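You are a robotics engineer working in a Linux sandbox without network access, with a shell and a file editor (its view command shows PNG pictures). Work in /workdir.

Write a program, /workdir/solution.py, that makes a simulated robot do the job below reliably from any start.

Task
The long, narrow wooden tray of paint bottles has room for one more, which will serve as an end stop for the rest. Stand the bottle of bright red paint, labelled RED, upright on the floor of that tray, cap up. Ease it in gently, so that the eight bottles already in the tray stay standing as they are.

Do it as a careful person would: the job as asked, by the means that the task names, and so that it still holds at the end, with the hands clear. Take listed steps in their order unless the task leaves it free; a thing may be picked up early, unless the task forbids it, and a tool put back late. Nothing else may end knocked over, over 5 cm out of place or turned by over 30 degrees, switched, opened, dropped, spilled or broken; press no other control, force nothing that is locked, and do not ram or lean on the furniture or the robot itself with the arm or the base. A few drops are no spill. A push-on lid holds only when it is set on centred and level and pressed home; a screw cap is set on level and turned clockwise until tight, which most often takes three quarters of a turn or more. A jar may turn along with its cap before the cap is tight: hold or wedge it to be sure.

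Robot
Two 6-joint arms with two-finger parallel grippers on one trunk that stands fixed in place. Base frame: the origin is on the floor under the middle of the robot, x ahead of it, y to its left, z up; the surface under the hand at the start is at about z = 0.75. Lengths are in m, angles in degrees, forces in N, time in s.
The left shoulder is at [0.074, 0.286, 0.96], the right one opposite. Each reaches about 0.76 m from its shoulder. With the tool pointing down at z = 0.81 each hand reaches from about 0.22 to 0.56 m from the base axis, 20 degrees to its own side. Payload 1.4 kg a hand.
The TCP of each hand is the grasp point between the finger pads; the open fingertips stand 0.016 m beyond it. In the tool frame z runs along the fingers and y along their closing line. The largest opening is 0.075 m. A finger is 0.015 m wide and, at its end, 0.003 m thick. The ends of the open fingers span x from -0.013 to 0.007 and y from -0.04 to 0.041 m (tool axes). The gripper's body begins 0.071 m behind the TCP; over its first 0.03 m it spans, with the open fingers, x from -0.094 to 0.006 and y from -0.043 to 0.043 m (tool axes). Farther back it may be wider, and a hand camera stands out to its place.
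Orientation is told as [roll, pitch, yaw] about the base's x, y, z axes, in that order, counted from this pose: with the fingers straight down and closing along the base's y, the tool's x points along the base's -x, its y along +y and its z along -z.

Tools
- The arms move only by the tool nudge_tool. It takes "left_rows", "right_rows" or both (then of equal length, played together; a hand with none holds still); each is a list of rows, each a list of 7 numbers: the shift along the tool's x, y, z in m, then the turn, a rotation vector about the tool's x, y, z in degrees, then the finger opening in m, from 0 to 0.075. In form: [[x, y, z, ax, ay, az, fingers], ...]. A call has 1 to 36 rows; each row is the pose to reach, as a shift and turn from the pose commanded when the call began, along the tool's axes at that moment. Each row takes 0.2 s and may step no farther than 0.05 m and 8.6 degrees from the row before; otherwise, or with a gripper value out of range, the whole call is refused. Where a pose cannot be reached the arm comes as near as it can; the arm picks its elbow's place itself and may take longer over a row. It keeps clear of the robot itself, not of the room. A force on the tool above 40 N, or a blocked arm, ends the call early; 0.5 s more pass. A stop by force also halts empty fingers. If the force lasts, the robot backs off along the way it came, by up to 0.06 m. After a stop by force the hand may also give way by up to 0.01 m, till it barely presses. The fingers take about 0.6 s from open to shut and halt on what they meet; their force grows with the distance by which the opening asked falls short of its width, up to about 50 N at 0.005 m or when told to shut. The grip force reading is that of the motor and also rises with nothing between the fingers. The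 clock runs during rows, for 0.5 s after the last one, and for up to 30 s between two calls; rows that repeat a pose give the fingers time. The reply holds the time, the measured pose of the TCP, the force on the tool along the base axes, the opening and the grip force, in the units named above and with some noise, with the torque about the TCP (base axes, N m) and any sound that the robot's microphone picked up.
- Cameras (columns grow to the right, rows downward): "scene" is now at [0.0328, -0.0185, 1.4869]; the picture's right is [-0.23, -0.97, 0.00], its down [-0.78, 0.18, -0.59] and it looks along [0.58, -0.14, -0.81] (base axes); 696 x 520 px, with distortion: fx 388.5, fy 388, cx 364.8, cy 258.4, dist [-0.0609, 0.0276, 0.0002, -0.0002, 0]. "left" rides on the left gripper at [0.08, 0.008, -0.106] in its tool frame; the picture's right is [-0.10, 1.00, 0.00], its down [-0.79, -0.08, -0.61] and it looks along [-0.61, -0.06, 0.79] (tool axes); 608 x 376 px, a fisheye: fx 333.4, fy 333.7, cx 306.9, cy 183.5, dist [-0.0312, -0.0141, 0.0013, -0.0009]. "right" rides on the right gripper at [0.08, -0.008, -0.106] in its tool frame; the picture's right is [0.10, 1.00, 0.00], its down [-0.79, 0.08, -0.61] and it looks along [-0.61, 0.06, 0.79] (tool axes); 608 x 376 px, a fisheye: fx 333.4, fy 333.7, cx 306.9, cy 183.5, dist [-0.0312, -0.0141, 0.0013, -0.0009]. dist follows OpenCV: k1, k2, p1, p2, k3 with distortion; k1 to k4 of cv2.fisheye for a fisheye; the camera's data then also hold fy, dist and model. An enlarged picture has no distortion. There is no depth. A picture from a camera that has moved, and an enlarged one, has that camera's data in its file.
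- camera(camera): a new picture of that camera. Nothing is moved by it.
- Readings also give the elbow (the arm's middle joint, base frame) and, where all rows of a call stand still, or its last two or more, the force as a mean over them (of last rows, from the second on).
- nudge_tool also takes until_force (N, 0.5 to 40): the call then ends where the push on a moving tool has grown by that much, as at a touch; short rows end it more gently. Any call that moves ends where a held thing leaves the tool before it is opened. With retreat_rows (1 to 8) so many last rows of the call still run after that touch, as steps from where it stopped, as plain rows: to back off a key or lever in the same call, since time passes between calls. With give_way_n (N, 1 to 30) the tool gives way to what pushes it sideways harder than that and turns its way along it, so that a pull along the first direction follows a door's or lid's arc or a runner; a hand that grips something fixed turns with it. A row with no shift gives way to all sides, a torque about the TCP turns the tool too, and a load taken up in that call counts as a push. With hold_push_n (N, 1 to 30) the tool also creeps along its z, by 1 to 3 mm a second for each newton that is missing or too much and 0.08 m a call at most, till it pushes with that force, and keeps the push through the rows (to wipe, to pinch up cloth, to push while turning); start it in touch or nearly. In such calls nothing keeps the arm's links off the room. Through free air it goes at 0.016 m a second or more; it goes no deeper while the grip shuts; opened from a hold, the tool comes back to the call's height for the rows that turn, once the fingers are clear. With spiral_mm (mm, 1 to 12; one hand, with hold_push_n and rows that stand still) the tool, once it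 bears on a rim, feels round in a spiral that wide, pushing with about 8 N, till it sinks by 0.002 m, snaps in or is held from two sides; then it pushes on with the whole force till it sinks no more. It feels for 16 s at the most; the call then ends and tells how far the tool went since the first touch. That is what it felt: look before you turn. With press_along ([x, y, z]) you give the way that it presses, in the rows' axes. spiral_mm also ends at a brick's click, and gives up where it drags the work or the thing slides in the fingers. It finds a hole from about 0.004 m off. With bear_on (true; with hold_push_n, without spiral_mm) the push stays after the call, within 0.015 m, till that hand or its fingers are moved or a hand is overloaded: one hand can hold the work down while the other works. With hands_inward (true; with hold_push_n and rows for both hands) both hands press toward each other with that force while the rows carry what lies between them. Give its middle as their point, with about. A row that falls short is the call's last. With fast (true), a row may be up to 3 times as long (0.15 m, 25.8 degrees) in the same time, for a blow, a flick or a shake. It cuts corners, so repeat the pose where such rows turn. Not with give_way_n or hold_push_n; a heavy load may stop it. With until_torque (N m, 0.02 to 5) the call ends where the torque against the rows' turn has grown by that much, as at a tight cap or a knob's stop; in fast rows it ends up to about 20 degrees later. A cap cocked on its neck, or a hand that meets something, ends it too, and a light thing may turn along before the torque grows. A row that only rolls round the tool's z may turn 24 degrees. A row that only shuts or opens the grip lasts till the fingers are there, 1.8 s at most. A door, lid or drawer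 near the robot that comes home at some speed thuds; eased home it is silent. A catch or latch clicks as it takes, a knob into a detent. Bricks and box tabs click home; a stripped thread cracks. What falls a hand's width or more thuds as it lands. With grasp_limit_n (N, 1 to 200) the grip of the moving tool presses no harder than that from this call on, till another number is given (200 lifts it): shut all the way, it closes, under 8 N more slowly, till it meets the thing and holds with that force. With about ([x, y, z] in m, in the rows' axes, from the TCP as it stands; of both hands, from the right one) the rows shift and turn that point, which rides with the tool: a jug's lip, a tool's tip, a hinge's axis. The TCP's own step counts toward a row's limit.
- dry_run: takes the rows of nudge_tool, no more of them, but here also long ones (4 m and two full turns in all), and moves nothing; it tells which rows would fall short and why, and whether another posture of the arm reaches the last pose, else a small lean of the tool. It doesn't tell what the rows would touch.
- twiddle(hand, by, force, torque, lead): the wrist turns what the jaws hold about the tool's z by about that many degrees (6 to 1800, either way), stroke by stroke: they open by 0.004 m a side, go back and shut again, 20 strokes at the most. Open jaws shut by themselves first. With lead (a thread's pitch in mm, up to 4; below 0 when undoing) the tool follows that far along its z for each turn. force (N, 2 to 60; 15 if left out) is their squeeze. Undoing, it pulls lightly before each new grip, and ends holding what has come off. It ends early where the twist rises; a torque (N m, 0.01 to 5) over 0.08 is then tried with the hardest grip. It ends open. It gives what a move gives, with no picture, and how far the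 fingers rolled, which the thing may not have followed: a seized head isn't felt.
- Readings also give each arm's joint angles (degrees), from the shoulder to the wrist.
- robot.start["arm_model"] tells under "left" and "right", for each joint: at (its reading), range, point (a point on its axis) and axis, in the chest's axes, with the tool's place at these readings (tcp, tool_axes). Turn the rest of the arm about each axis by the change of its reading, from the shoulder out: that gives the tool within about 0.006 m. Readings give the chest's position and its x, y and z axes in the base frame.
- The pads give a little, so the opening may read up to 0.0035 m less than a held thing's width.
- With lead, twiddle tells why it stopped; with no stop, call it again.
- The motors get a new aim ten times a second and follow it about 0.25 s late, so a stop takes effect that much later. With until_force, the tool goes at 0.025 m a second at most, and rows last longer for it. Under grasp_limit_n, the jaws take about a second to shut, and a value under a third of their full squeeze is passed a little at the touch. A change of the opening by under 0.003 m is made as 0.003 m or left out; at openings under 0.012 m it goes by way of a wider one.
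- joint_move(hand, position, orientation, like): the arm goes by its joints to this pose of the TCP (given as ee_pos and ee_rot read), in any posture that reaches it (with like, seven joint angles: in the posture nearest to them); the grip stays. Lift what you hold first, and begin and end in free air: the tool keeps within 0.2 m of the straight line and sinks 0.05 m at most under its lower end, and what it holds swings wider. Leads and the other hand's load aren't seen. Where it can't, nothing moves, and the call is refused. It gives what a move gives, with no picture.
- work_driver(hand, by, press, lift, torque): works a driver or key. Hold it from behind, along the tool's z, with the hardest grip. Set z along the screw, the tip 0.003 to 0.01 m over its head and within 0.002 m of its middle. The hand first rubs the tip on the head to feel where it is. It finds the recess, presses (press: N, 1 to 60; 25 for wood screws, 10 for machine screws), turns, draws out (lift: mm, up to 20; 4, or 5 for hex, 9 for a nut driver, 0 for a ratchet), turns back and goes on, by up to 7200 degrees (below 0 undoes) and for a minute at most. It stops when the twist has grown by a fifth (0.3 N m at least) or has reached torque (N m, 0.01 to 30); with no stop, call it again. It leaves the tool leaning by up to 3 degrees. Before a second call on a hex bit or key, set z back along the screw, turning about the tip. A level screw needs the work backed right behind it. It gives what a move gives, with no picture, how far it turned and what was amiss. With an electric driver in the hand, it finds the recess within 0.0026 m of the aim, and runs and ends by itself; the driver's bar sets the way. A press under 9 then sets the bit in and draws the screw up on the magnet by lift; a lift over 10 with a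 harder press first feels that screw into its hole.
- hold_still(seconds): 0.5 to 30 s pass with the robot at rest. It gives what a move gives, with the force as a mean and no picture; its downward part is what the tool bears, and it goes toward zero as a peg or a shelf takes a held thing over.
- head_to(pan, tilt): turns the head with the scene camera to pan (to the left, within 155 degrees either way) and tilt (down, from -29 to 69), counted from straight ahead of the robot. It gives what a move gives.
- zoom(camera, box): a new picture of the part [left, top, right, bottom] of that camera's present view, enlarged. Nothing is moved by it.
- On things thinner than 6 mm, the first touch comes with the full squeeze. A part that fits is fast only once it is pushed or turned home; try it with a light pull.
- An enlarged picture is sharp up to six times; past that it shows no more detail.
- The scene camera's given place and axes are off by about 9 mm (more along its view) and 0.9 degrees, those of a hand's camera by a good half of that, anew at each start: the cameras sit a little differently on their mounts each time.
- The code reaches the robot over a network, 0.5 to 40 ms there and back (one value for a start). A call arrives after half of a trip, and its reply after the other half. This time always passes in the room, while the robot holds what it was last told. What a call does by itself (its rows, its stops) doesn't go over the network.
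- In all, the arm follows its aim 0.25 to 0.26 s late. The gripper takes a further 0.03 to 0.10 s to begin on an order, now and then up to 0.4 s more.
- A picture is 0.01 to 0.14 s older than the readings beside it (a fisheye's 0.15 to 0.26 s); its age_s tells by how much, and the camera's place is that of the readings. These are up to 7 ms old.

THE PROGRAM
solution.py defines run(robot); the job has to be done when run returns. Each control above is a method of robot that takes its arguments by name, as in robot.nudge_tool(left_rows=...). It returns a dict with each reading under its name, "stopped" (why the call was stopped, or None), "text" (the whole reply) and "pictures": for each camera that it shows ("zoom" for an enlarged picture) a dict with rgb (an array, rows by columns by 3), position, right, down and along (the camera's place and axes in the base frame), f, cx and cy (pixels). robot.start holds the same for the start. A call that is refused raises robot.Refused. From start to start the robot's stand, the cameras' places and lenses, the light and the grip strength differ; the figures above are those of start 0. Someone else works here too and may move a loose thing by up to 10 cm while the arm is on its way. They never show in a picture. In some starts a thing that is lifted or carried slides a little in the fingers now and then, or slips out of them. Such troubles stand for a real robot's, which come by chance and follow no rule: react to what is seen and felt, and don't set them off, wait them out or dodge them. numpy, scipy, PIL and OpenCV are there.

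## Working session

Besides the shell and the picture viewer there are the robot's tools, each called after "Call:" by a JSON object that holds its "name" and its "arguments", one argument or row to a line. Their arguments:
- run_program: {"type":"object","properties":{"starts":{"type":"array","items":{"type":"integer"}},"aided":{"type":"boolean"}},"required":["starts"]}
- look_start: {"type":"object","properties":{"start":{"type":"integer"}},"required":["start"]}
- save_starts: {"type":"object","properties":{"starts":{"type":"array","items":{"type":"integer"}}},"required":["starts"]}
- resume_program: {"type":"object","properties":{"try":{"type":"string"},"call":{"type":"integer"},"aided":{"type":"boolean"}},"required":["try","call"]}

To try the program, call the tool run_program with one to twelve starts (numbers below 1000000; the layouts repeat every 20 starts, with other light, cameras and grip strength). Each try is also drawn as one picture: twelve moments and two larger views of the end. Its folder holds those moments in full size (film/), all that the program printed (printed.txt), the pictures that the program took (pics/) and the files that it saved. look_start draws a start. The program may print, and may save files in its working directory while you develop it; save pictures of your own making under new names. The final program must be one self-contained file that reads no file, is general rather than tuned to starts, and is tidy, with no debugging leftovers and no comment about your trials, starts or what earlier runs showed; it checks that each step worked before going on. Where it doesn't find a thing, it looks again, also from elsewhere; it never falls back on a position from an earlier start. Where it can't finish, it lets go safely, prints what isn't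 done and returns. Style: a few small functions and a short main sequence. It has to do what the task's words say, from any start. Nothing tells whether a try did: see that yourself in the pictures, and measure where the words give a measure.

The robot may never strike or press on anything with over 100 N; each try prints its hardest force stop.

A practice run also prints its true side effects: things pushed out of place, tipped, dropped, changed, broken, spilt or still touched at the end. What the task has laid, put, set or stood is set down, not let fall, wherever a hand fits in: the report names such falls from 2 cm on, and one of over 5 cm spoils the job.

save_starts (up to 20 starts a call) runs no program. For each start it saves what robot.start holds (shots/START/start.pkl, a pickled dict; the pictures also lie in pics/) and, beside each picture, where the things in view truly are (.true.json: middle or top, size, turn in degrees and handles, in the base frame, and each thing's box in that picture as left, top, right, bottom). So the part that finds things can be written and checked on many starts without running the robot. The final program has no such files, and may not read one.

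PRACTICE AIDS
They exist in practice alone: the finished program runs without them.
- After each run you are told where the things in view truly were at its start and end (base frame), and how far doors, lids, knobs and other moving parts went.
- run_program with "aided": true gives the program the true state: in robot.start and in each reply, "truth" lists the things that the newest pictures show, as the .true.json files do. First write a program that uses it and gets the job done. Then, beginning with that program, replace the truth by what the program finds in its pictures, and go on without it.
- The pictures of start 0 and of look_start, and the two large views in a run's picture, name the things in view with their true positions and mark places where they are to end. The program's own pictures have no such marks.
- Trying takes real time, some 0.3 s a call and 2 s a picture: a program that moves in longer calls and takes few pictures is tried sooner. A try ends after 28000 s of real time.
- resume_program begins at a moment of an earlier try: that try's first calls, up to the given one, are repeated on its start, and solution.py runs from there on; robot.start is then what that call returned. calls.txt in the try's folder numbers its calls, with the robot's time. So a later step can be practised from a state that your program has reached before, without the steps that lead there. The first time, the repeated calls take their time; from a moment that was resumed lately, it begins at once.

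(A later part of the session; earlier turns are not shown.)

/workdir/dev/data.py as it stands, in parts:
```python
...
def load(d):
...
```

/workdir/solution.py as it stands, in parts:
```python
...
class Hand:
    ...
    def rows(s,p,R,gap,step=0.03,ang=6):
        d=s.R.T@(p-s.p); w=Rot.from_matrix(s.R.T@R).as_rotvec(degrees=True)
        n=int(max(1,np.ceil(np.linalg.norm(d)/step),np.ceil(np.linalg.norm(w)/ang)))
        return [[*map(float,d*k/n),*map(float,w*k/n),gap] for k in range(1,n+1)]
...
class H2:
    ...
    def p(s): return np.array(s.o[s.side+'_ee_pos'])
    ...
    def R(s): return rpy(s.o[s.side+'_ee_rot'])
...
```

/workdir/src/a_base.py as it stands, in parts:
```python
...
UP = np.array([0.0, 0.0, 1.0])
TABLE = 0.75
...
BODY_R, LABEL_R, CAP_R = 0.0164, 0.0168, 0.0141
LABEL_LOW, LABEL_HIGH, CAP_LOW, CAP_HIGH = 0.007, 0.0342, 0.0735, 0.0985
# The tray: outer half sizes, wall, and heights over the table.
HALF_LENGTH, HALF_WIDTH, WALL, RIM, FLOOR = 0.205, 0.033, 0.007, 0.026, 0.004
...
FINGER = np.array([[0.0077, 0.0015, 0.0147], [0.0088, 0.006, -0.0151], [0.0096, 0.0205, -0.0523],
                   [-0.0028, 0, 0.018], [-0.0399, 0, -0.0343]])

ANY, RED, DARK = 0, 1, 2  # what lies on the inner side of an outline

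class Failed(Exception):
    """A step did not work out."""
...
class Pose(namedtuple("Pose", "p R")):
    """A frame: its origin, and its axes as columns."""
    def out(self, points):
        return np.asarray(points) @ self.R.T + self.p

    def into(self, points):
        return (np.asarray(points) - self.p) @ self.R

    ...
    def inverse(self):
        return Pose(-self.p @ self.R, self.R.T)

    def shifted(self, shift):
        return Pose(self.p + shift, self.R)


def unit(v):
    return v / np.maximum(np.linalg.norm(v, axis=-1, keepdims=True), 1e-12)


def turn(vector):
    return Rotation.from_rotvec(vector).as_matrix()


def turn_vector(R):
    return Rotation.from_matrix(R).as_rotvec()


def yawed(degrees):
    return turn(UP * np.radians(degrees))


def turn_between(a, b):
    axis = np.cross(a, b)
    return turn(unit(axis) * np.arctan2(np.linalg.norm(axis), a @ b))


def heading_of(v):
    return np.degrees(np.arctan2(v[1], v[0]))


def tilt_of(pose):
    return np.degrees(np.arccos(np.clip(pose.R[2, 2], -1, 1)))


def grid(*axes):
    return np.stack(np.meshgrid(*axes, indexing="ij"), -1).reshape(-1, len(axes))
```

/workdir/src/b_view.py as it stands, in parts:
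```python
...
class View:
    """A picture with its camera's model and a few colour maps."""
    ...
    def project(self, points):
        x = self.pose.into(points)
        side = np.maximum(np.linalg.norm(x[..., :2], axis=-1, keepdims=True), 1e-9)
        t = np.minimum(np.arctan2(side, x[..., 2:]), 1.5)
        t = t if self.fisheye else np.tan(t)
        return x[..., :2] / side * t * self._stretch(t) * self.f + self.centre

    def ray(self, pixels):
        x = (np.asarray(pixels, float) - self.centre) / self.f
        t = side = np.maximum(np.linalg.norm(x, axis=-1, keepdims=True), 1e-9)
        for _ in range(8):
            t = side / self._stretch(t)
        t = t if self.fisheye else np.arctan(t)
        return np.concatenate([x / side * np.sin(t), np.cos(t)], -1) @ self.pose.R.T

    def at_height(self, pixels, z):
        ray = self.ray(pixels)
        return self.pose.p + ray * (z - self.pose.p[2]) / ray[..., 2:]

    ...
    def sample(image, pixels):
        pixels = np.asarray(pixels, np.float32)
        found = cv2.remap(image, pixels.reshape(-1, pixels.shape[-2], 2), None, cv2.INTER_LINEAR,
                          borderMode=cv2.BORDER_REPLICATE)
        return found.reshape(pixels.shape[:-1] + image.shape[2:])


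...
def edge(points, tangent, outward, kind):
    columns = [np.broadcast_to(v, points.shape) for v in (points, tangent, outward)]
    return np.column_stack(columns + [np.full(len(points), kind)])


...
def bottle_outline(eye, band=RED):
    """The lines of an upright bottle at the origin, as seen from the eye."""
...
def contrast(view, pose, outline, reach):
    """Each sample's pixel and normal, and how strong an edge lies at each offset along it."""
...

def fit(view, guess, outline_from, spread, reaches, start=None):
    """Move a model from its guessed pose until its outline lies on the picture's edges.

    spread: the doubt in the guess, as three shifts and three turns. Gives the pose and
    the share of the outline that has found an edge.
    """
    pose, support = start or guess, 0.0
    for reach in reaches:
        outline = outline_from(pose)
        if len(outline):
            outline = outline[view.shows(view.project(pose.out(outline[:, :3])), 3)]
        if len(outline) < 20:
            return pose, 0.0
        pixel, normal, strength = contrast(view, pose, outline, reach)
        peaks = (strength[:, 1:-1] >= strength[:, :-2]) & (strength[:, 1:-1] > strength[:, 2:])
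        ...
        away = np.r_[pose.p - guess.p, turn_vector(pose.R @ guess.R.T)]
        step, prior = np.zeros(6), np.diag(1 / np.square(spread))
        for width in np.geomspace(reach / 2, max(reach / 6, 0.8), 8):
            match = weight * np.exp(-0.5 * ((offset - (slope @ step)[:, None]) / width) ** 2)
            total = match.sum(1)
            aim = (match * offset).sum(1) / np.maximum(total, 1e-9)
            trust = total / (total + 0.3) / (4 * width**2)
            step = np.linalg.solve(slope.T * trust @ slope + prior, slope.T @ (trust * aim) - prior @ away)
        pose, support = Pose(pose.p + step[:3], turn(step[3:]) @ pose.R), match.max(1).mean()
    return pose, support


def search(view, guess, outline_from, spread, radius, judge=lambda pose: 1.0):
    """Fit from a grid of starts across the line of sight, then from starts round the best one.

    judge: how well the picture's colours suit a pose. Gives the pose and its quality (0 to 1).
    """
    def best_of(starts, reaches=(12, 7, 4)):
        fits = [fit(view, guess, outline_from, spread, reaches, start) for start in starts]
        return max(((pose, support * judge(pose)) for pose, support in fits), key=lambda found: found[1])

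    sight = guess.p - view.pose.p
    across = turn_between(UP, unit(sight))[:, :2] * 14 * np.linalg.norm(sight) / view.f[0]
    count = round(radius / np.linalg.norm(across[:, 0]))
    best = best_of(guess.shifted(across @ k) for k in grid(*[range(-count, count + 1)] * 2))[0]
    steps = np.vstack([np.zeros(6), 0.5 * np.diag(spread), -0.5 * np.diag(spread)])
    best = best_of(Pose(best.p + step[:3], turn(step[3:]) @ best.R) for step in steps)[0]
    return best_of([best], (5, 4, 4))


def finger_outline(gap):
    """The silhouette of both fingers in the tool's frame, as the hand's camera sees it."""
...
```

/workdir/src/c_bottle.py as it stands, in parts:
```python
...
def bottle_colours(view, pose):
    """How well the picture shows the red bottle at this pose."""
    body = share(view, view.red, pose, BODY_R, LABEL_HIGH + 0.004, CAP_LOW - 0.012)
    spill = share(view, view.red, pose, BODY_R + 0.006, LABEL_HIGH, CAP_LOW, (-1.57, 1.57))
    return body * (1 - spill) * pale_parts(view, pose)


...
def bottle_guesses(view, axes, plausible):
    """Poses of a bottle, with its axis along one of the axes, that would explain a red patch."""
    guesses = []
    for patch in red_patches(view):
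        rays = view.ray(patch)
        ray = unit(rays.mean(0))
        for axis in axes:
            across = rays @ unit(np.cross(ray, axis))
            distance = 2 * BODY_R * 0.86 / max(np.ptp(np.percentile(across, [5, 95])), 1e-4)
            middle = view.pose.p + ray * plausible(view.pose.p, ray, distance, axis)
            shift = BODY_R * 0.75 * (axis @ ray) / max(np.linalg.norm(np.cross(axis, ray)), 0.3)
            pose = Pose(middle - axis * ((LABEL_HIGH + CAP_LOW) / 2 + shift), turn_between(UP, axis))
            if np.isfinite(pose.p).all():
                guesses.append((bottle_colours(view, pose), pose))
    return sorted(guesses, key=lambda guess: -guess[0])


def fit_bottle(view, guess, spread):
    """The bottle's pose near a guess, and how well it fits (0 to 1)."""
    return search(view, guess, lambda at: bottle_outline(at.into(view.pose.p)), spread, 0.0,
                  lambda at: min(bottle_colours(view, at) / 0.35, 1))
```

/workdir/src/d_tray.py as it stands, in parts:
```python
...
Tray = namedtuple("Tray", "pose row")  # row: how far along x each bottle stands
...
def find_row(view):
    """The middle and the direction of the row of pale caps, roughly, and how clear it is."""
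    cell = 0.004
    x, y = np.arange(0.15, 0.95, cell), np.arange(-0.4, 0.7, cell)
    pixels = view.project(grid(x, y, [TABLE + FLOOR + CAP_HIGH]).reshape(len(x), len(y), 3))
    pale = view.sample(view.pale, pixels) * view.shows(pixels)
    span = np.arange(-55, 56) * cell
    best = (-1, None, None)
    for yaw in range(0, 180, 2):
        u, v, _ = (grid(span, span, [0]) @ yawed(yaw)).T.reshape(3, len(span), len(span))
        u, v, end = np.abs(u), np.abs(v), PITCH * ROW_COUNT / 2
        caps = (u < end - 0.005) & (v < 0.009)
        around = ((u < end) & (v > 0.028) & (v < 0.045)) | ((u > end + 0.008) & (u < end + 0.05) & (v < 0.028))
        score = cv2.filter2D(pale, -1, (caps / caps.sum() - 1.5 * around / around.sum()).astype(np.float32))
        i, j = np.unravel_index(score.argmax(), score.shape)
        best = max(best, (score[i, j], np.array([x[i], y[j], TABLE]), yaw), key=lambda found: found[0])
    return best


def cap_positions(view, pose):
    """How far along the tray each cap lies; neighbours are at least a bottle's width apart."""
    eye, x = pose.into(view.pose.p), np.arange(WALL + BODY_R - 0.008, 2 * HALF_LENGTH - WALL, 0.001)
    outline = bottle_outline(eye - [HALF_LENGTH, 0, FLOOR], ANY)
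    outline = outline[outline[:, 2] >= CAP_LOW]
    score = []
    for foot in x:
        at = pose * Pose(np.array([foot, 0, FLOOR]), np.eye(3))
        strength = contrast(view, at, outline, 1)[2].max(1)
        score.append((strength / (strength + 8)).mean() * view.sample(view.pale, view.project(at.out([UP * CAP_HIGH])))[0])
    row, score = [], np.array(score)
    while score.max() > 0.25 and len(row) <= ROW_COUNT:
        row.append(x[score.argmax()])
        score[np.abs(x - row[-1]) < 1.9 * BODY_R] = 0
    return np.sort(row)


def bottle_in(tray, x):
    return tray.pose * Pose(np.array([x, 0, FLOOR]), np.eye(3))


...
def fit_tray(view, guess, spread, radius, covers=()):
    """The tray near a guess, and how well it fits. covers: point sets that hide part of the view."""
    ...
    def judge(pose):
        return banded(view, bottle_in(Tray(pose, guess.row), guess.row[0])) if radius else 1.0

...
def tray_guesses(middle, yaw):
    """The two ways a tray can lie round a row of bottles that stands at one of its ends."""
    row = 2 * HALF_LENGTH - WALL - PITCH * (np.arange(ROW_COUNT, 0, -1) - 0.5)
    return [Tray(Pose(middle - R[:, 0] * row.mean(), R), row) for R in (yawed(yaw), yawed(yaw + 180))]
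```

```bash
cd /workdir && python3 - <<'E'
s=open('src/d_tray.py').read()
a=s.index('def cap_positions('); b=s.index('def bottle_in')
s=s[:a]+s[b:]
s+='''def row_stands(view, tray):
    """Whether the picture shows the cap of every bottle of the row at its place."""
    def cap_at(x):
        pose = bottle_in(tray, x)
        outline = bottle_outline(pose.into(view.pose.p), ANY)
        strength = contrast(view, pose, outline[outline[:, 2] >= CAP_LOW], 1)[2].max(1)
        return np.mean(strength / (strength + 8)) * view.sample(view.pale, view.project(pose.out([UP * CAP_HIGH])))[0]

    return min(max(cap_at(x + shift) for shift in np.linspace(-0.006, 0.006, 7)) for x in tray.row) > 0.3


'''
open('src/d_tray.py','w').write(s)
E
cat > src/e_hand.py <<'E'
# ---------------------------------------------------------------- the arms

def tool_axes(heading, lean):
    """The tool with its fingers leaning from straight down toward a heading."""
    return yawed(heading) @ turn([0, -np.radians(lean), 0]) @ DOWN


class Hand:
    """One arm with its gripper and its camera."""

    def __init__(self, robot, side):
        self.robot, self.side, self.state = robot, side, robot.start
        self.opening = OPEN
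        self.mount = ORIGIN  # what the camera's given place is off by, in the tool frame
        self.load = None  # the held bottle in the tool frame

    def reading(self, name):
        return self.state[f"{self.side}_{name}"]

    @property
    def pose(self):
        axes = Rotation.from_euler("xyz", self.reading("ee_rot"), degrees=True).as_matrix() @ DOWN
        return Pose(np.array(self.reading("ee_pos")), axes)

    @property
    def bottle(self):
        return self.pose * self.load

    def holds(self):
        return self.opening == 0 and 1.4 * CAP_R < self.reading("finger_gap") < 2.2 * BODY_R

    def _play(self, rows):
        self.state = self.robot.nudge_tool(**{f"{self.side}_rows": [[*map(float, row), self.opening] for row in rows]})

    def move(self, goal, step=0.03, tolerance=0.015):
        """Go straight to a pose. The soft joints fall short, so what is left is made up."""
        for _ in range(3):
            way = self.pose.inverse() * goal
            row = np.r_[way.p, np.degrees(turn_vector(way.R))]
            count = int(max(np.linalg.norm(row[:3]) / step, np.linalg.norm(row[3:]) / 6)) + 1
            self._play(np.linspace(0, row, count + 1)[1:])
            if self.state["stopped"]:
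                raise Failed(f"the {self.side} arm was stopped: {self.state['stopped']}")
            if np.linalg.norm(self.pose.p - goal.p) < tolerance:
                return
        if np.linalg.norm(self.pose.p - goal.p) > 0.02:
            raise Failed(f"the {self.side} arm cannot reach {goal.p.round(2)}")

    def grip(self, opening):
        self.opening = opening
        self._play(np.zeros((2, 6)))

    def rest(self):
        self.state = self.robot.hold_still(seconds=0.5)

    def look(self):
        view = View(self.robot.camera(camera=self.side)["pictures"][self.side])
        view.pose = self.pose * self.mount * self.pose.inverse() * view.pose
        return view

    def calibrate(self):
        """Find where the camera truly sits, from how it sees the open fingers."""
        view = self.look()
        view.pose = self.pose.inverse() * view.pose
        fingers, quality = search(view, ORIGIN, lambda _: finger_outline(OPEN), spread(0.005, 0.35), 0.011)
        if quality < 0.5:
            raise Failed("the hand's camera does not show the fingers clearly")
        self.mount = fingers.inverse() * self.mount

    def covers(self):
        """The corners of the gripper and of the held bottle, which hide part of the view."""
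        finger = np.vstack([FINGER + [0, self.reading("finger_gap") / 2, 0], grid([0.006, -0.06], [0.05], [-0.07])])
        return [self.pose.out(np.vstack([finger, finger * [1, -1, 1]])), bottle_hull(self.bottle)]

    def park(self):
        """Rise and swing out to the arm's own side, clear of the table and the head's view."""
        sign = 1 if self.side == "left" else -1
        self.opening = OPEN
        self.move(self.pose.shifted(UP * max(TRAVEL - self.pose.p[2], 0)))
        self.move(Pose(np.array([0.24, 0.48 * sign, TRAVEL]), tool_axes(40 * sign, 0)))


# ---------------------------------------------------------------- looking

def head_views(robot):
    """Pictures from the head, turned one way after another."""
    for pan, tilt in ((0, 58), (-30, 55), (30, 55), (0, 42)):
        robot.head_to(pan=pan, tilt=tilt)
        yield View(robot.camera(camera="scene")["pictures"]["scene"])


def zoomed(robot, view, point, radius):
    half = radius * view.f[0] / np.linalg.norm(point - view.pose.p) * np.array([4 / 3, 1])
    middle = np.clip(view.project(point), half, view.size - half)
    box = np.r_[middle - half, middle + half].round().astype(int).tolist()
    return View(robot.zoom(camera="scene", box=box)["pictures"]["zoom"])


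def find_tray(robot, known=None):
    """The tray as the head sees it, level on the table, and whether its row of bottles stands."""
    for view in head_views(robot):
        for anew in (False, True) if known else (True,):
            guesses = tray_guesses(*find_row(view)) if anew else [known]
            close = zoomed(robot, view, guesses[0].pose.out([HALF_LENGTH, 0, 0.04]), 0.22)
            tray, quality = best(fit_tray(close, guess, spread(0.01, 1.0), 0.02) for guess in guesses)
            if quality > 0.45:
                foot = close.at_height(close.project(tray.pose.p), TABLE)
                return Tray(Pose(foot, yawed(heading_of(tray.pose.R[:, 0]))), tray.row), row_stands(close, tray)
    raise Failed("the tray with its row of bottles is not to be seen")


def find_bottle(robot, tray):
    """The red bottle as the head sees it."""
    def on_table(origin, ray, distance, axis):
        return (TABLE + BODY_R + axis[2] * (PAINT - BODY_R) - origin[2]) / ray[2]

    def apart_from_row(guess):
        x, y, _ = tray.pose.into(guess.p)
        return abs(y) > HALF_WIDTH or not tray.row[0] - BODY_R < x < 2 * HALF_LENGTH

    for view in head_views(robot):
        for rough in list(filter(apart_from_row, bottle_guesses(view, [UP], on_table)))[:3]:
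            close = zoomed(robot, view, rough.out(UP * PAINT), 0.11)
            guesses = list(filter(apart_from_row, bottle_guesses(close, [UP], on_table)))[:2]
            bottle, quality = best(fit_bottle(close, guess, spread(0.006, 3)) for guess in guesses)
            if quality > 0.45:
                return bottle
    raise Failed("the red bottle is not to be seen")


def sight_bottle(hand, expected, doubt):
    """A picture from the hand, and the red bottle in it, no farther than doubt from where it is expected."""
    for _ in range(2):
        view = hand.look()
        guesses = bottle_guesses(view, [expected.R[:, 2]], lambda origin, ray, distance, axis: distance)
        fits = [fit_bottle(view, guess, spread(0.015, 6)) for guess in [expected] + guesses[:1]]
        bottle, quality = best(fits)
        if quality > 0.35 and np.linalg.norm(bottle.out(UP * PAINT) - expected.out(UP * PAINT)) < doubt:
            return view, bottle
        hand.rest()
    raise Failed("the red bottle is not where it was")


def watch_load(hand):
    """Check that the bottle is still held and measure how it sits in the fingers; gives the picture."""
    if hand.reading("finger_force") < 15:
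        hand.rest()
    if not hand.holds():
        raise Failed("the bottle has slipped out of the fingers")
    view, bottle = sight_bottle(hand, hand.bottle, 0.06)
    hand.load = hand.pose.inverse() * bottle
    return view


def sight_tray(robot, hand, view, tray):
    """The tray in a picture from the hand. If it has gone from its place, the head finds it again."""
    for again in (False, True):
        if again:
            found = find_tray(robot)[0]
            tray = Tray(found.pose.shifted(UP * (tray.pose.p[2] - TABLE)), found.row)
        seen, quality = fit_tray(view, tray, spread(0.02, 3), 0.03, hand.covers())
        if quality > 0.4:
            return seen, True
    return tray, False


E
cat > src/f_job.py <<'E'
# ---------------------------------------------------------------- the steps of the job

def pick_up(hand, bottle):
    """Close in on the standing bottle, looking again at every stage, and take it by its body."""
    heading = heading_of(bottle.p - SHOULDER)
    forward, axes = yawed(heading)[:, 0], tool_axes(heading, LEAN)

    def stage(back, up):
        return Pose(bottle.out(UP * GRIP_HEIGHT) - back * forward + up * UP, axes)

    hand.move(Pose(stage(0.12, 0.18).p, tool_axes(heading, LEAN / 2)))
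    hand.move(stage(0.10, 0.09))
    hand.calibrate()
    bottle = sight_bottle(hand, bottle, 0.06)[1]
    for back, up, doubt in ((0.06, 0.035, 0.025), (0.03, 0.015, 0.012), (0, 0, 0.01)):
        hand.move(stage(back, up), 0.015, 0.003 + back / 10)
        bottle = sight_bottle(hand, bottle, doubt)[1]
    if np.linalg.norm(stage(0, 0).p - hand.pose.p) > 0.003:
        hand.move(stage(0, 0), 0.01, 0.002)
    hand.load = hand.pose.inverse() * bottle
    hand.grip(0.0)
    watch_load(hand)


def hop(hand, tray, aim, straighten=False):
    """One short step of the bottle's foot toward a point in the tray's frame: up first, then round the shoulder."""
    foot = hand.bottle.p
    rise = aim[2] - tray.pose.into(foot)[2]
    here, there = ((point - SHOULDER) * [1, 1, 0] for point in (foot, tray.pose.out(aim)))
    part = 0.0 if rise > 0.008 else HOP / max(np.linalg.norm(there - here), HOP)
    heading = np.interp(part, [0, 1], [heading_of(here), heading_of(there)])
    radius = np.interp(part, [0, 1], np.linalg.norm([here, there], axis=1))
    goal = foot - here + radius * yawed(heading)[:, 0] + max(rise, -0.01) * UP
    axes = tool_axes(heading, LEAN)
    if straighten:
        axes = turn_between(axes @ hand.load.R[:, 2], tray.pose.R[:, 2]) @ axes
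    hand.move(Pose(goal - axes @ hand.load.p, axes), 0.012, 0.03)


def gap_in(tray):
    """The middle of the free part of the tray's floor, in the tray's frame."""
    return np.array([(WALL + tray.row[0] - BODY_R) / 2, 0, FLOOR])


def beside(hand, tray):
    """A place at carrying height next to the gap, from which the hand's camera sees past its load."""
    return np.array([gap_in(tray)[0], np.copysign(0.075, tray.pose.into(hand.bottle.p)[1]), CARRY])


def carry(robot, hand, tray):
    """Bring the bottle next to the gap; gives the tray as the hand's camera sees it from there."""
    seen = False
    for _ in range(40):
        hop(hand, tray, beside(hand, tray), seen)
        view = watch_load(hand)
        if np.linalg.norm(tray.pose.into(hand.bottle.p) - beside(hand, tray)) < 0.15:
            tray, seen = sight_tray(robot, hand, view, tray)
        if np.linalg.norm(tray.pose.into(hand.bottle.p) - beside(hand, tray)) < 0.012:
            if seen:
                return tray
            break
    raise Failed("the hand's camera does not find the tray")


def touch_down(hand, steps):
    """Lower the hand bit by bit until it no longer follows."""
    start, stalls = hand.pose, 0
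    for _ in range(steps):
        height = hand.pose.p[2]
        hand.move(start.shifted(UP * (height - 0.004 - start.p[2])))
        stalls = stalls + 1 if height - hand.pose.p[2] < 0.0015 else 0
        if stalls == 2:
            return


def ease_in(hand, tray):
    """Bring the bottle over the gap and down onto the tray's floor."""
    sinking = touched = False
    for _ in range(30):
        off = tray.pose.into(hand.bottle.p) - gap_in(tray)
        sinking = (np.abs(off[:2]) < ([0.014, 0.008] if sinking else [0.006, 0.004])).all()
        if sinking and touched and off[2] < 0.006:
            return
        touched = sinking and off[2] < 0.007
        if touched:
            touch_down(hand, 6)
        else:
            hop(hand, tray, gap_in(tray) + UP * (0.003 if sinking else CARRY - FLOOR), True)
        view = watch_load(hand)
        tray = fit_tray(view, tray, spread(0.0025, 0.3), 0.0, hand.covers())[0]
    raise Failed("the bottle does not go down into the gap")


def put_aside(hand, tray):
    """Set a bottle that is still held down on the table, clear of the tray."""
    for _ in range(5):
        x, y, _ = tray.pose.into(hand.bottle.p)
        if x > -0.04 and abs(y) < 0.065:
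            hop(hand, tray, beside(hand, tray))
    touch_down(hand, 20)


def withdraw(hand):
    """Open the fingers and draw them back along their length."""
    if hand.holds():
        hand.grip(0.06)
    hand.move(hand.pose.shifted(-0.08 * hand.pose.R[:, 2]), 0.015)
    hand.load = None


def stands_in(tray, bottle):
    x, y, z = tray.pose.into(bottle.p)
    return tilt_of(bottle) < 10 and 0 < x < tray.row[0] - BODY_R and abs(y) < HALF_WIDTH - WALL and z < 0.015


def run(robot):
    hand, tray = Hand(robot, "right"), None
    Hand(robot, "left").park()
    for attempt in range(ATTEMPTS + 1):
        try:
            hand.park()
            tray, row_standing = find_tray(robot, tray)
            bottle = find_bottle(robot, tray)
            if stands_in(tray, bottle):
                print("The red bottle stands in the tray." if row_standing else
                      "The red bottle stands in the tray, but not all of the others stand as they did.")
                return
            if attempt < ATTEMPTS:
                pick_up(hand, bottle)
                near = Tray(tray.pose.shifted(UP * (hand.bottle.p[2] - TABLE)), tray.row)
                ease_in(hand, carry(robot, hand, near))
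        except (Failed, robot.Refused) as trouble:
            print(f"Attempt {attempt + 1}: {trouble}")
            if hand.holds():
                put_aside(hand, tray)
        if hand.pose.p[2] < TRAVEL - 0.05:
            withdraw(hand)
    print("Not done: the red bottle does not stand in the tray.")
E
python3 - <<'E'
import re
s=open('/workdir/src/a_base.py').read()
s=s.replace('''ANY, RED, DARK =''','''SHOULDER = np.array([0.06, -0.3, 0.0])  # the upright axis that the right arm swings about
DOWN = np.diag([-1.0, 1.0, -1.0])  # the tool's axes when the fingers point straight down
OPEN = 0.075
LEAN = 45  # degrees; leaning forward, the hand reaches farther and its camera sees the bottle whole
GRIP_HEIGHT = 0.055
CARRY, HOP = 0.038, 0.035  # the foot's height over the table, and the way between two looks
TRAVEL = 1.02  # a height at which the hands pass over everything on the table
ATTEMPTS = 6

ANY, RED, DARK =''')
s=s.replace("# The tray: outer","PAINT = (LABEL_HIGH + CAP_LOW) / 2\n# The tray: outer")
s=s.replace('''def unit(v):''','''ORIGIN = Pose(np.zeros(3), np.eye(3))


def unit(v):''')
open('/workdir/src/a_base.py','w').write(s)
s=open('/workdir/src/b_view.py').read()
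s=s.replace('''def fit(view, guess''','''def spread(metres, degrees):
    """The doubt in a guessed pose, as three shifts and three turns."""
    return np.repeat([metres, np.radians(degrees)], 3)


def best(fits):
    return max(fits, key=lambda found: found[1], default=(None, 0.0))


def fit(view, guess''')
s=s.replace('''
    spread: the doubt in the guess, as three shifts and three turns. Gives the pose and
    the share of the outline that has found an edge.
''','''
    Gives the pose and the share of the outline that has found an edge.
''')
a=s.index('def fit(view'); 
head,tail=s[:a],s[a:]
tail=tail.replace('spread','doubt')
tail=tail.replace("max(((pose, support * judge(pose)) for pose, support in fits), key=lambda found: found[1])","best((pose, support * judge(pose)) for pose, support in fits)")
tail=tail.replace("    best = best_of(","    pose = best_of(").replace("Pose(best.p + step[:3], turn(step[3:]) @ best.R)","Pose(pose.p + step[:3], turn(step[3:]) @ pose.R)").replace("best_of([best]","best_of([pose]")
open('/workdir/src/b_view.py','w').write(head+tail)
s=open('/workdir/src/c_bottle.py').read().replace('spread','doubt')
s=s.replace("((LABEL_HIGH + CAP_LOW) / 2 + shift)","(PAINT + shift)").replace("    return sorted(guesses, key=lambda guess: -guess[0])","    return [pose for pose, _ in sorted(guesses, key=lambda guess: -guess[1])]").replace("guesses.append((bottle_colours(view, pose), pose))","guesses.append((pose, bottle_colours(view, pose)))")
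s+='''def bottle_hull(pose):
    """Points that enclose a bottle."""
    angle, height = grid(np.arange(0, 2 * np.pi, 0.5), [0, CAP_HIGH]).T
    return pose.out(np.column_stack([BODY_R * np.cos(angle), BODY_R * np.sin(angle), height]))


'''
open('/workdir/src/c_bottle.py','w').write(s)
s=open('/workdir/src/d_tray.py').read().replace('spread','doubt')
s=s.replace("    best = (-1, None, None)\n","    rows = []\n").replace("        best = max(best, (score[i, j], np.array([x[i], y[j], TABLE]), yaw), key=lambda found: found[0])\n    return best\n","        rows.append(((np.array([x[i], y[j], TABLE]), yaw), score[i, j]))\n    return best(rows)[0]\n").replace(", roughly, and how clear it is.",", roughly.")
open('/workdir/src/d_tray.py','w').write(s)
E
cat > dev/wrap.py <<'E'


# ======== development wrapper (not part of the final program)
import pickle,sys,time,traceback
np.set_printoptions(precision=1,suppress=True,linewidth=200)
_dbg=open('dbg.txt','w')
def _p(*a): print(*a,file=_dbg,flush=True)
class _Log:
    def __init__(s,robot): s.r=robot; s.L=[('start',{},robot.start)]; s.start=robot.start; s.Refused=robot.Refused; s.T={}
    def __getattr__(s,n):
        def f(**k):
            o=getattr(s.r,n)(**k); s.L.append((n,k,o))
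            for t in o.get('truth',[]) or []:
                if t['name']=='red paint bottle': _p('      truth red',t['centre'],t['tilt'])
            snd=[l for l in o['text'].split('\n') if 'sound' in l or 'heard' in l]
            if snd: _p('      SOUND',snd)
            return o
        return f
def _q(name,fmt):
    f=globals()[name]
    def g(*a,**k):
        r=f(*a,**k); _p(f'   [{len(_R.L)-1}]',name,*fmt(r,*a,**k)); return r
    globals()[name]=g
def _s(name):
    f=globals()[name]
    def g(*a,**k):
        _p('==',name); return f(*a,**k)
    globals()[name]=g
_mm=lambda v:(np.asarray(v)*1000).round(1)
_q('fit_tray',lambda r,v,g,*a:(round(float(r[1]),2),_mm(r[0].pose.p),'moved',_mm(r[0].pose.out([.05,0,0])-g.pose.out([.05,0,0])),'yaw',round(heading_of(r[0].pose.R[:,0]),1),'tilt',round(tilt_of(r[0].pose),1)))
_q('fit_bottle',lambda r,v,g,*a:(round(float(r[1]),2),_mm(r[0].p),'axis',np.degrees(r[0].R[:,2])[:2]))
_q('row_stands',lambda r,*a:(r,))
_q('watch_load',lambda r,h:('load',_mm(h.load.p),np.degrees(h.load.R[:,2])))
_hop=hop
def hop(h,t,aim,*a,**k):
    _p('   hop from',_mm(t.pose.into(h.bottle.p)),'to',_mm(aim)); return _hop(h,t,aim,*a,**k)
for _n in ('pick_up','carry','ease_in','touch_down','put_aside','withdraw','find_tray','find_bottle','stand_up'):
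    if _n in globals(): _s(_n)
_play0=Hand._play
def _play1(s,rows):
    b=s.pose; _play0(s,rows); g=b.out(np.array(rows)[-1][:3])
    _p(f'[{len(_R.L)-1}]',s.side,'t',s.state['clock'],'at',_mm(s.pose.p),'err',_mm(s.pose.p-g),'rot',s.reading('ee_rot'),'gap',s.reading('finger_gap'),s.reading('finger_force'),s.state['stopped'] or '')
Hand._play=_play1
_cal=Hand.calibrate
def _cal1(s): _cal(s); _p('   mount',_mm(s.mount.p),np.degrees(turn_vector(s.mount.R)))
Hand.calibrate=_cal1
_run=run
def run(robot):
    global _R
    _R=_Log(robot)
    try: _run(_R)
    except Exception: _p(traceback.format_exc()); raise
    finally: pickle.dump(_R.L,open('log.pkl','wb'))
E
cat > mk.sh <<'E'
#!/bin/sh
cd /workdir
if [ "$1" = final ]; then cat src/[a-y]*.py > solution.py; else cat src/[a-y]*.py dev/wrap.py $2 > solution.py; fi
python3 -m py_compile solution.py && rm -rf __pycache__ && wc -l solution.py
E
chmod +x mk.sh; ./mk.sh; python3 -m pyflakes solution.py 2>&1 | head
```

```text
812 solution.py
python3.13: No module named pyflakes
```

```bash
cd /workdir && wc -l src/*.py dev/wrap.py && grep -n "^def \|^class " solution.py | wc -l
```

```text
   99 src/a_base.py
  176 src/b_view.py
   63 src/c_bottle.py
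  117 src/d_tray.py
  166 src/e_hand.py
  138 src/f_job.py
   53 dev/wrap.py
  812 total
65
```

Call:
{"name": "run_program", "arguments": {
  "starts": [20],
  "aided": true
}}

```text
start 20: the program crashed; ended at 215 s after 223 calls; force stops 0; side effects: paint red tipped; picture: runs/006_start20/film.png
truly, at the start (base frame, m): red paint bottle middle [0.44, -0.359, 0.793], turned 111.0 degrees; bottle tray top [0.495, 0.212, 0.754], turned -135.0 degrees; brown paint flip lid middle [0.416, 0.133, 0.849], turned to -0.0 degrees (shut 0.0, open 150.0); brown paint bottle cap middle [0.416, 0.133, 0.836], turned -135.0 degrees; black paint flip lid middle [0.445, 0.162, 0.849], turned to -0.0 degrees (shut 0.0, open 150.0); black paint bottle cap middle [0.445, 0.162, 0.836], turned -135.0 degrees; brown paint bottle middle [0.416, 0.133, 0.797], turned -135.0 degrees; white paint flip lid middle [0.474, 0.191, 0.849], turned to -0.0 degrees (shut 0.0, open 150.0); white paint bottle cap middle [0.474, 0.191, 0.836], turned -135.0 degrees; black paint bottle middle [0.445, 0.162, 0.797], turned -135.0 degrees; white paint bottle middle [0.474, 0.191, 0.797], turned -135.0 degrees; rubber stamp middle [0.191, -0.728, 0.913], turned -125.0 degrees; pink paint bottle middle [0.503, 0.22, 0.797], turned -135.0 degrees; rose window painting middle [0.344, -0.459, 0.758], turned -138.0 degrees; purple paint flip lid middle [0.531, 0.249, 0.849], turned to -0.0 degrees (shut 0.0, open 150.0); bottle tray middle [0.495, 0.212, 0.763], turned -135.0 degrees
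truly, at the end (base frame, m): red paint bottle middle [0.503, 0.039, 0.765], turned 58.0 degrees; brown paint flip lid middle [0.416, 0.133, 0.849], turned to -0.0 degrees (shut 0.0, open 150.0); brown paint bottle cap middle [0.416, 0.133, 0.836], turned -135.0 degrees; black paint flip lid middle [0.445, 0.162, 0.849], turned to -0.0 degrees (shut 0.0, open 150.0); black paint bottle cap middle [0.445, 0.162, 0.836], turned -135.0 degrees; brown paint bottle middle [0.416, 0.133, 0.797], turned -135.0 degrees; white paint flip lid middle [0.474, 0.191, 0.849], turned to -0.0 degrees (shut 0.0, open 150.0); black paint bottle middle [0.445, 0.162, 0.797], turned -135.0 degrees; white paint bottle cap middle [0.474, 0.191, 0.836], turned -135.0 degrees; white paint bottle middle [0.474, 0.191, 0.797], turned -135.0 degrees; red paint bottle cap middle [0.539, 0.023, 0.764], turned 58.0 degrees; pink paint flip lid middle [0.503, 0.22, 0.849], turned to -0.0 degrees (shut 0.0, open 150.0); red paint flip lid middle [0.551, 0.018, 0.763], turned to 0.0 degrees (shut 0.0, open 150.0); pink paint bottle cap middle [0.503, 0.22, 0.836], turned -135.0 degrees; pink paint bottle middle [0.503, 0.22, 0.797], turned -135.0 degrees; bottle tray middle [0.495, 0.212, 0.763], turned -135.0 degrees
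truly, parts that move: brown paint flip lid turns from 0 (shut) to 150 (open) degrees: -0 at the start, -0 to -0 on the way, -0 at the end; black paint flip lid turns from 0 (shut) to 150 (open) degrees: -0 at the start, -0 to -0 on the way, -0 at the end; white paint flip lid turns from 0 (shut) to 150 (open) degrees: -0 at the start, -0 to -0 on the way, -0 at the end; purple paint flip lid turns from 0 (shut) to 150 (open) degrees: -0 at the start, -0 to -0 on the way, -0 at the end; red paint flip lid turns from 0 (shut) to 150 (open) degrees: -0 at the start, -0 to -0 on the way, 0 at the end; yellow paint flip lid turns from 0 (shut) to 150 (open) degrees: -0 at the start, -0 to -0 on the way, -0 at the end; ink pad lid turns from 0 (shut) to 175 (open) degrees: -0 at the start, -0 to -0 on the way, -0 at the end; card drawer slides from 0 (shut) to 240 (open) mm: 0 at the start, 0 to 0 on the way, 0 at the end
Attempt 3: the tray with its row of bottles is not to be seen
Attempt 4: the bottle has slipped out of the fingers
Traceback (most recent call last):
  File "solution.py", line 810, in run
    try: _run(_R)
         ~~~~^^^^
  File "solution.py", line 758, in run
    withdraw(hand)
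    ~~~~~~~~^^^^^^
  File "solution.py", line 786, in g
    _p('==',name); return f(*a,**k)
                          ~^^^^^^^^
  File "solution.py", line 728, in withdraw
    hand.move(hand.pose.shifted(-0.08 * hand.pose.R[:, 2]), 0.015)
    ~~~~~~~~~^^^^^^^^^^^^^^^^^^^^^^^^^^^^^^^^^^^^^^^^^^^^^^^^^^^^^
  File "solution.py", line 498, in move
    raise Failed(f"the {self.side} arm was stopped: {self.state['stopped']}")
<run_path>.Failed: the right arm was stopped: stopped in row 1 (right hand): the held thing left the tool; the commanded pose is now the measured one
```

```bash
cd /workdir && cut -c1-190 runs/006_start20/dbg.txt | head -150
```

```text
      truth red [0.44, -0.359, 0.793] 0
[1] left t 1.3 at [ 373.6  129.  1001.2] err [ -0.1   1.1 -18.8] rot [0.3, -0.4, -0.1] gap 0.075 0.1 
      truth red [0.44, -0.359, 0.793] 0
[2] left t 2.1 at [ 372.6  128.5 1001.3] err [ -1.1   0.6 -18.7] rot [0.4, -0.3, -0.2] gap 0.075 0.2 
      truth red [0.44, -0.359, 0.793] 0
[3] left t 2.8 at [ 373.   128.7 1001.2] err [ -0.7   0.8 -18.8] rot [0.4, -0.4, -0.1] gap 0.075 0.0 
      truth red [0.44, -0.359, 0.793] 0
[4] left t 5.9 at [ 236.6  479.3 1020. ] err [-3.4 -0.7  0. ] rot [0.1, -0.2, 40.3] gap 0.075 0.0 
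      truth red [0.44, -0.359, 0.793] 0
[5] right t 7.3 at [ 288.6 -564.8 1011.5] err [-0.9  2.  -8.5] rot [-0.8, 0.1, -0.3] gap 0.075 0.0 
      truth red [0.44, -0.359, 0.793] 0
[6] right t 9.2 at [ 241.8 -482.8 1018.8] err [ 1.8 -2.8 -1.2] rot [-0.1, 0.2, -39.5] gap 0.075 0.1 
== find_tray
      truth red [0.44, -0.359, 0.793] 0
      truth red [0.44, -0.359, 0.793] 0
      truth red [0.44, -0.359, 0.793] 0
   [9] fit_tray 0.62 [345.4  69.4 760.1] moved [ 2.7 -8.  10.5] yaw 44.9 tilt 0.5
   [9] fit_tray 0.19 [669.3 412.4 737.6] moved [-16.1   1.8 -13. ] yaw -135.2 tilt 0.7
   [9] row_stands True
== find_bottle
      truth red [0.44, -0.359, 0.793] 0
      truth red [0.44, -0.359, 0.793] 0
      truth red [0.44, -0.359, 0.793] 0
   [12] fit_bottle 0.77 [ 434.4 -358.3  764.8] axis [-0.8  0.6]
   [12] fit_bottle 0.01 [ 449.1 -263.6  768.3] axis [0.1 1.3]
== pick_up
      truth red [0.44, -0.359, 0.793] 0
[13] right t 14.9 at [ 315.1 -338.8 1001.6] err [-0.   0.5  1.8] rot [0.4, -22.5, -9.0] gap 0.075 0.0 
      truth red [0.44, -0.359, 0.793] 0
[14] right t 16.3 at [ 336.7 -344.4  910.3] err [ 1.8 -2.   0.5] rot [-0.7, -45.3, -8.6] gap 0.075 0.0 
      truth red [0.44, -0.359, 0.793] 0
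   mount [ 0.2 -1.3  2.7] [ 0.3  0.1 -0.1]
      truth red [0.44, -0.359, 0.793] 0
   [16] fit_bottle 0.15 [ 444.  -350.6  756.6] axis [-1.5  0.7]
   [16] fit_bottle 0.71 [ 441.2 -350.1  733.3] axis [ 0.7 -0.2]
      truth red [0.44, -0.359, 0.793] 0
[17] right t 18.6 at [ 380.9 -340.7  824.5] err [-1.7  0.3  1.2] rot [-0.2, -45.5, -8.6] gap 0.075 0.0 
      truth red [0.44, -0.359, 0.793] 0
   [18] fit_bottle 0.63 [ 444.4 -354.7  737.1] axis [0.6 0.2]
   [18] fit_bottle 0.63 [ 444.5 -354.7  737.1] axis [0.6 0.2]
      truth red [0.44, -0.359, 0.793] 0
[19] right t 19.9 at [ 410.6 -348.7  803.6] err [-4.7  1.2 -3.5] rot [-0.3, -44.4, -9.0] gap 0.075 0.1 
      truth red [0.44, -0.359, 0.793] 0
[20] right t 20.6 at [ 417.  -350.2  807.2] err [ 1.7 -0.3  0.1] rot [0.6, -45.1, -9.4] gap 0.075 0.1 
      truth red [0.44, -0.359, 0.793] 0
   [21] fit_bottle 0.61 [ 443.5 -358.8  739.5] axis [ 1.4 -0.1]
   [21] fit_bottle 0.61 [ 443.6 -358.8  739.5] axis [ 1.4 -0.1]
      truth red [0.44, -0.359, 0.793] 0
[22] right t 21.9 at [ 444.9 -358.5  795. ] err [-0.   0.4  0.5] rot [-0.1, -44.7, -8.6] gap 0.075 0.1 
      truth red [0.44, -0.359, 0.793] 0
   [23] fit_bottle 0.53 [ 443.2 -360.2  740.3] axis [ 2.  -0.1]
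   [23] fit_bottle 0.53 [ 443.2 -360.2  740.3] axis [ 2.  -0.1]
      truth red [0.441, -0.357, 0.793] 1
[24] right t 23.5 at [ 446.5 -358.9  796.1] err [ 1.6 -0.4  1.1] rot [-0.2, -45.1, -8.6] gap 0.029 50.1 
      truth red [0.441, -0.357, 0.793] 1
   [25] fit_bottle 0.62 [ 442.8 -359.5  741.1] axis [2.5 1.6]
   [25] fit_bottle 0.62 [ 442.8 -359.5  741.1] axis [2.5 1.6]
   [25] watch_load load [41.5 -1.  36.3] [-42.1   1.8 -38.8]
== carry
   hop from [-237.8 -370.     0. ] to [ 43. -75.  38.]
      truth red [0.436, -0.357, 0.822] 2
[26] right t 25.0 at [ 441.9 -358.2  825. ] err [-4.7  0.9 -9.1] rot [0.0, -43.6, -8.7] gap 0.029 50.3 
      truth red [0.436, -0.357, 0.822] 2
   [27] fit_bottle 0.66 [ 437.  -358.8  770.3] axis [4.  1.2]
   [27] fit_bottle 0.66 [ 437.  -358.8  770.3] axis [4.  1.2]
   [27] watch_load load [41.2 -1.4 36.3] [-42.1   1.8 -38.8]
   hop from [-241.5 -365.4   29.2] to [ 43. -75.  38.]
      truth red [0.439, -0.358, 0.836] 1
[28] right t 25.9 at [ 445.1 -358.9  839.1] err [ 4.5 -0.9  5.2] rot [0.0, -45.7, -8.8] gap 0.029 49.4 
      truth red [0.439, -0.358, 0.836] 1
   [29] fit_bottle 0.65 [ 441.9 -359.5  784. ] axis [2.  1.4]
   [29] fit_bottle 0.65 [ 441.9 -359.4  784. ] axis [2.  1.4]
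   [29] watch_load load [41.6 -1.  36.3] [-42.2   1.7 -38.7]
   hop from [-238.4 -369.3   42.8] to [ 43. -75.  38.]
      truth red [0.45, -0.33, 0.832] 1
[30] right t 27.1 at [ 455.7 -330.6  835. ] err [-4.1 -0.9  0.8] rot [0.3, -45.1, -4.8] gap 0.029 50.1 
      truth red [0.45, -0.33, 0.832] 1
   [31] fit_bottle 0.63 [ 451.9 -331.   780. ] axis [2.6 1.3]
   [31] fit_bottle 0.63 [ 451.9 -331.   780. ] axis [2.6 1.3]
   [31] watch_load load [41.6 -0.9 36.1] [-42.3   1.7 -38.6]
   hop from [-211.2 -356.2   38.9] to [ 43. -75.  38.]
      truth red [0.463, -0.3, 0.833] 1
[32] right t 28.4 at [ 468.2 -300.3  835.3] err [ 0.4 -0.2  1.2] rot [-0.1, -45.1, -0.1] gap 0.029 49.5 
      truth red [0.462, -0.3, 0.833] 1
   [33] fit_bottle 0.65 [ 464.8 -301.6  780.3] axis [2.3 1.8]
   [33] fit_bottle 0.65 [ 464.8 -301.6  780.3] axis [2.3 1.8]
   [33] watch_load load [41.4 -1.2 36.4] [-42.2   1.7 -38.8]
   hop from [-181.3 -344.5   39.2] to [ 43. -75.  38.]
      truth red [0.472, -0.268, 0.832] 2
[34] right t 29.9 at [ 477.9 -269.   834.1] err [ 0.2 -0.1 -0. ] rot [-0.1, -44.9, 4.3] gap 0.029 49.6 
      truth red [0.472, -0.268, 0.832] 2
   [35] fit_bottle 0.56 [ 474.4 -270.7  779.4] axis [2.2 2.1]
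   [35] fit_bottle 0.56 [ 474.4 -270.7  779.4] axis [2.2 2.1]
   [35] watch_load load [41.2 -1.4 36.2] [-42.1   1.9 -38.9]
   hop from [-152.7 -329.5   38.2] to [ 43. -75.  38.]
      truth red [0.479, -0.236, 0.831] 2
[36] right t 31.2 at [ 484.7 -237.9  833.1] err [ 0.1 -1.1 -0.8] rot [-0.2, -44.8, 8.3] gap 0.029 49.8 
      truth red [0.479, -0.236, 0.831] 2
   [37] fit_bottle 0.57 [ 481.2 -239.9  778.3] axis [2.3 2.2]
   [37] fit_bottle 0.57 [ 481.3 -239.9  778.3] axis [2.3 2.2]
   [37] watch_load load [41.3 -1.3 36.3] [-42.1   1.8 -38.8]
   hop from [-126.1 -312.5   37.1] to [ 43. -75.  38.]
      truth red [0.484, -0.204, 0.833] 2
[38] right t 32.5 at [ 489.6 -204.8  834.7] err [0.8 0.3 0.7] rot [-0.2, -45.1, 12.4] gap 0.029 50.0 
      truth red [0.484, -0.204, 0.833] 2
   [39] fit_bottle 0.61 [ 486.4 -207.4  780.1] axis [1.8 2.3]
   [39] fit_bottle 0.61 [ 486.4 -207.4  780.1] axis [1.8 2.3]
   [39] watch_load load [41.3 -1.7 36. ] [-42.1   1.7 -38.8]
   hop from [ -99.5 -293.1   39. ] to [ 43. -75.  38.]
      truth red [0.485, -0.17, 0.832] 2
[40] right t 33.8 at [ 490.8 -171.6  834.5] err [-0.5 -0.2  0.8] rot [0.0, -45.1, 16.5] gap 0.029 50.0 
      truth red [0.485, -0.17, 0.832] 2
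   [41] fit_bottle 0.6 [ 487.8 -174.   779.6] axis [1.7 2.4]
   [41] fit_bottle 0.6 [ 487.8 -174.   779.6] axis [1.7 2.4]
   [41] watch_load load [41.4 -1.5 36.2] [-42.2   1.8 -38.7]
   hop from [ -74.9 -270.5   38.5] to [ 43. -75.  38.]
      truth red [0.483, -0.136, 0.831] 2
[42] right t 35.1 at [ 488.5 -137.8  833.3] err [-1.4  0.1 -0.7] rot [-0.1, -45.1, 20.7] gap 0.029 50.0 
      truth red [0.483, -0.136, 0.831] 2
   [43] fit_bottle 0.59 [ 485.6 -140.3  778.7] axis [1.6 2.5]
   [43] fit_bottle 0.59 [ 485.7 -140.3  778.7] axis [1.5 2.4]
   [43] watch_load load [41.2 -1.3 36. ] [-42.2   1.7 -38.7]
   hop from [ -52.7 -245.1   37.6] to [ 43. -75.  38.]
      truth red [0.481, -0.104, 0.831] 2
[44] right t 36.4 at [ 486.3 -106.1  833.5] err [ 1.1 -2.  -0.2] rot [-0.1, -44.9, 24.3] gap 0.029 50.3 
      truth red [0.481, -0.104, 0.831] 2
   [45] fit_bottle 0.6 [ 483.  -109.2  778.7] axis [1.7 2.7]
   [45] fit_bottle 0.6 [ 483.1 -109.2  778.7] axis [1.7 2.7]
   [45] watch_load load [41.6 -1.4 35.8] [-42.3   1.7 -38.6]
   hop from [ -32.5 -221.3   37.6] to [ 43. -75.  38.]
      truth red [0.475, -0.069, 0.832] 2
[46] right t 37.7 at [481.7 -71.2 834.7] err [1.3 1.3 0.8] rot [0.1, -45.0, 28.2] gap 0.0286 47.1 
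      truth red [0.475, -0.069, 0.832] 2
   [47] fit_bottle 0.55 [478.  -74.9 780.2] axis [1.6 2.3]
   [47] fit_bottle 0.55 [478.1 -74.8 780.2] axis [1.4 2.2]
   [47] watch_load load [42.1 -1.5 35. ] [-42.2   1.4 -38.7]
   [47] fit_tray 0.59 [340.7  59.6 744.1] moved [-11.2  -8.8   0.8] yaw 48.3 tilt 2.8
   hop from [ -10.6 -191.3   39.1] to [ 43. -75.  38.]
      truth red [0.466, -0.04, 0.831] 1
[48] right t 40.0 at [472.  -41.8 834.2] err [ 0.1 -2.5  0.6] rot [1.9, -44.8, 30.8] gap 0.0286 47.4 
      truth red [0.466, -0.04, 0.83] 1
   [49] fit_bottle 0.57 [467.6 -44.8 779.5] axis [2.6 1.5]
   [49] fit_bottle 0.57 [467.6 -44.7 779.5] axis [2.5 1.5]
   [49] watch_load load [42.3 -1.4 35.1] [-42.4   1.3 -38.5]
   [49] fit_tray 0.52 [341.8  56.7 744.9] moved [ 1.1 -2.9  0.8] yaw 48.4 tilt 2.8
   hop from [   6.3 -160.6   38. ] to [ 43. -75.  38.]
      truth red [0.452, -0.007, 0.829] 1
[50] right t 42.1 at [458.5  -9.4 832.9] err [-0.7  0.4 -1.3] rot [2.5, -44.7, 34.4] gap 0.0286 47.2 
      truth red [0.452, -0.007, 0.829] 1
   [51] fit_bottle 0.58 [453.6 -13.  778.4] axis [2.9 1.5]
```

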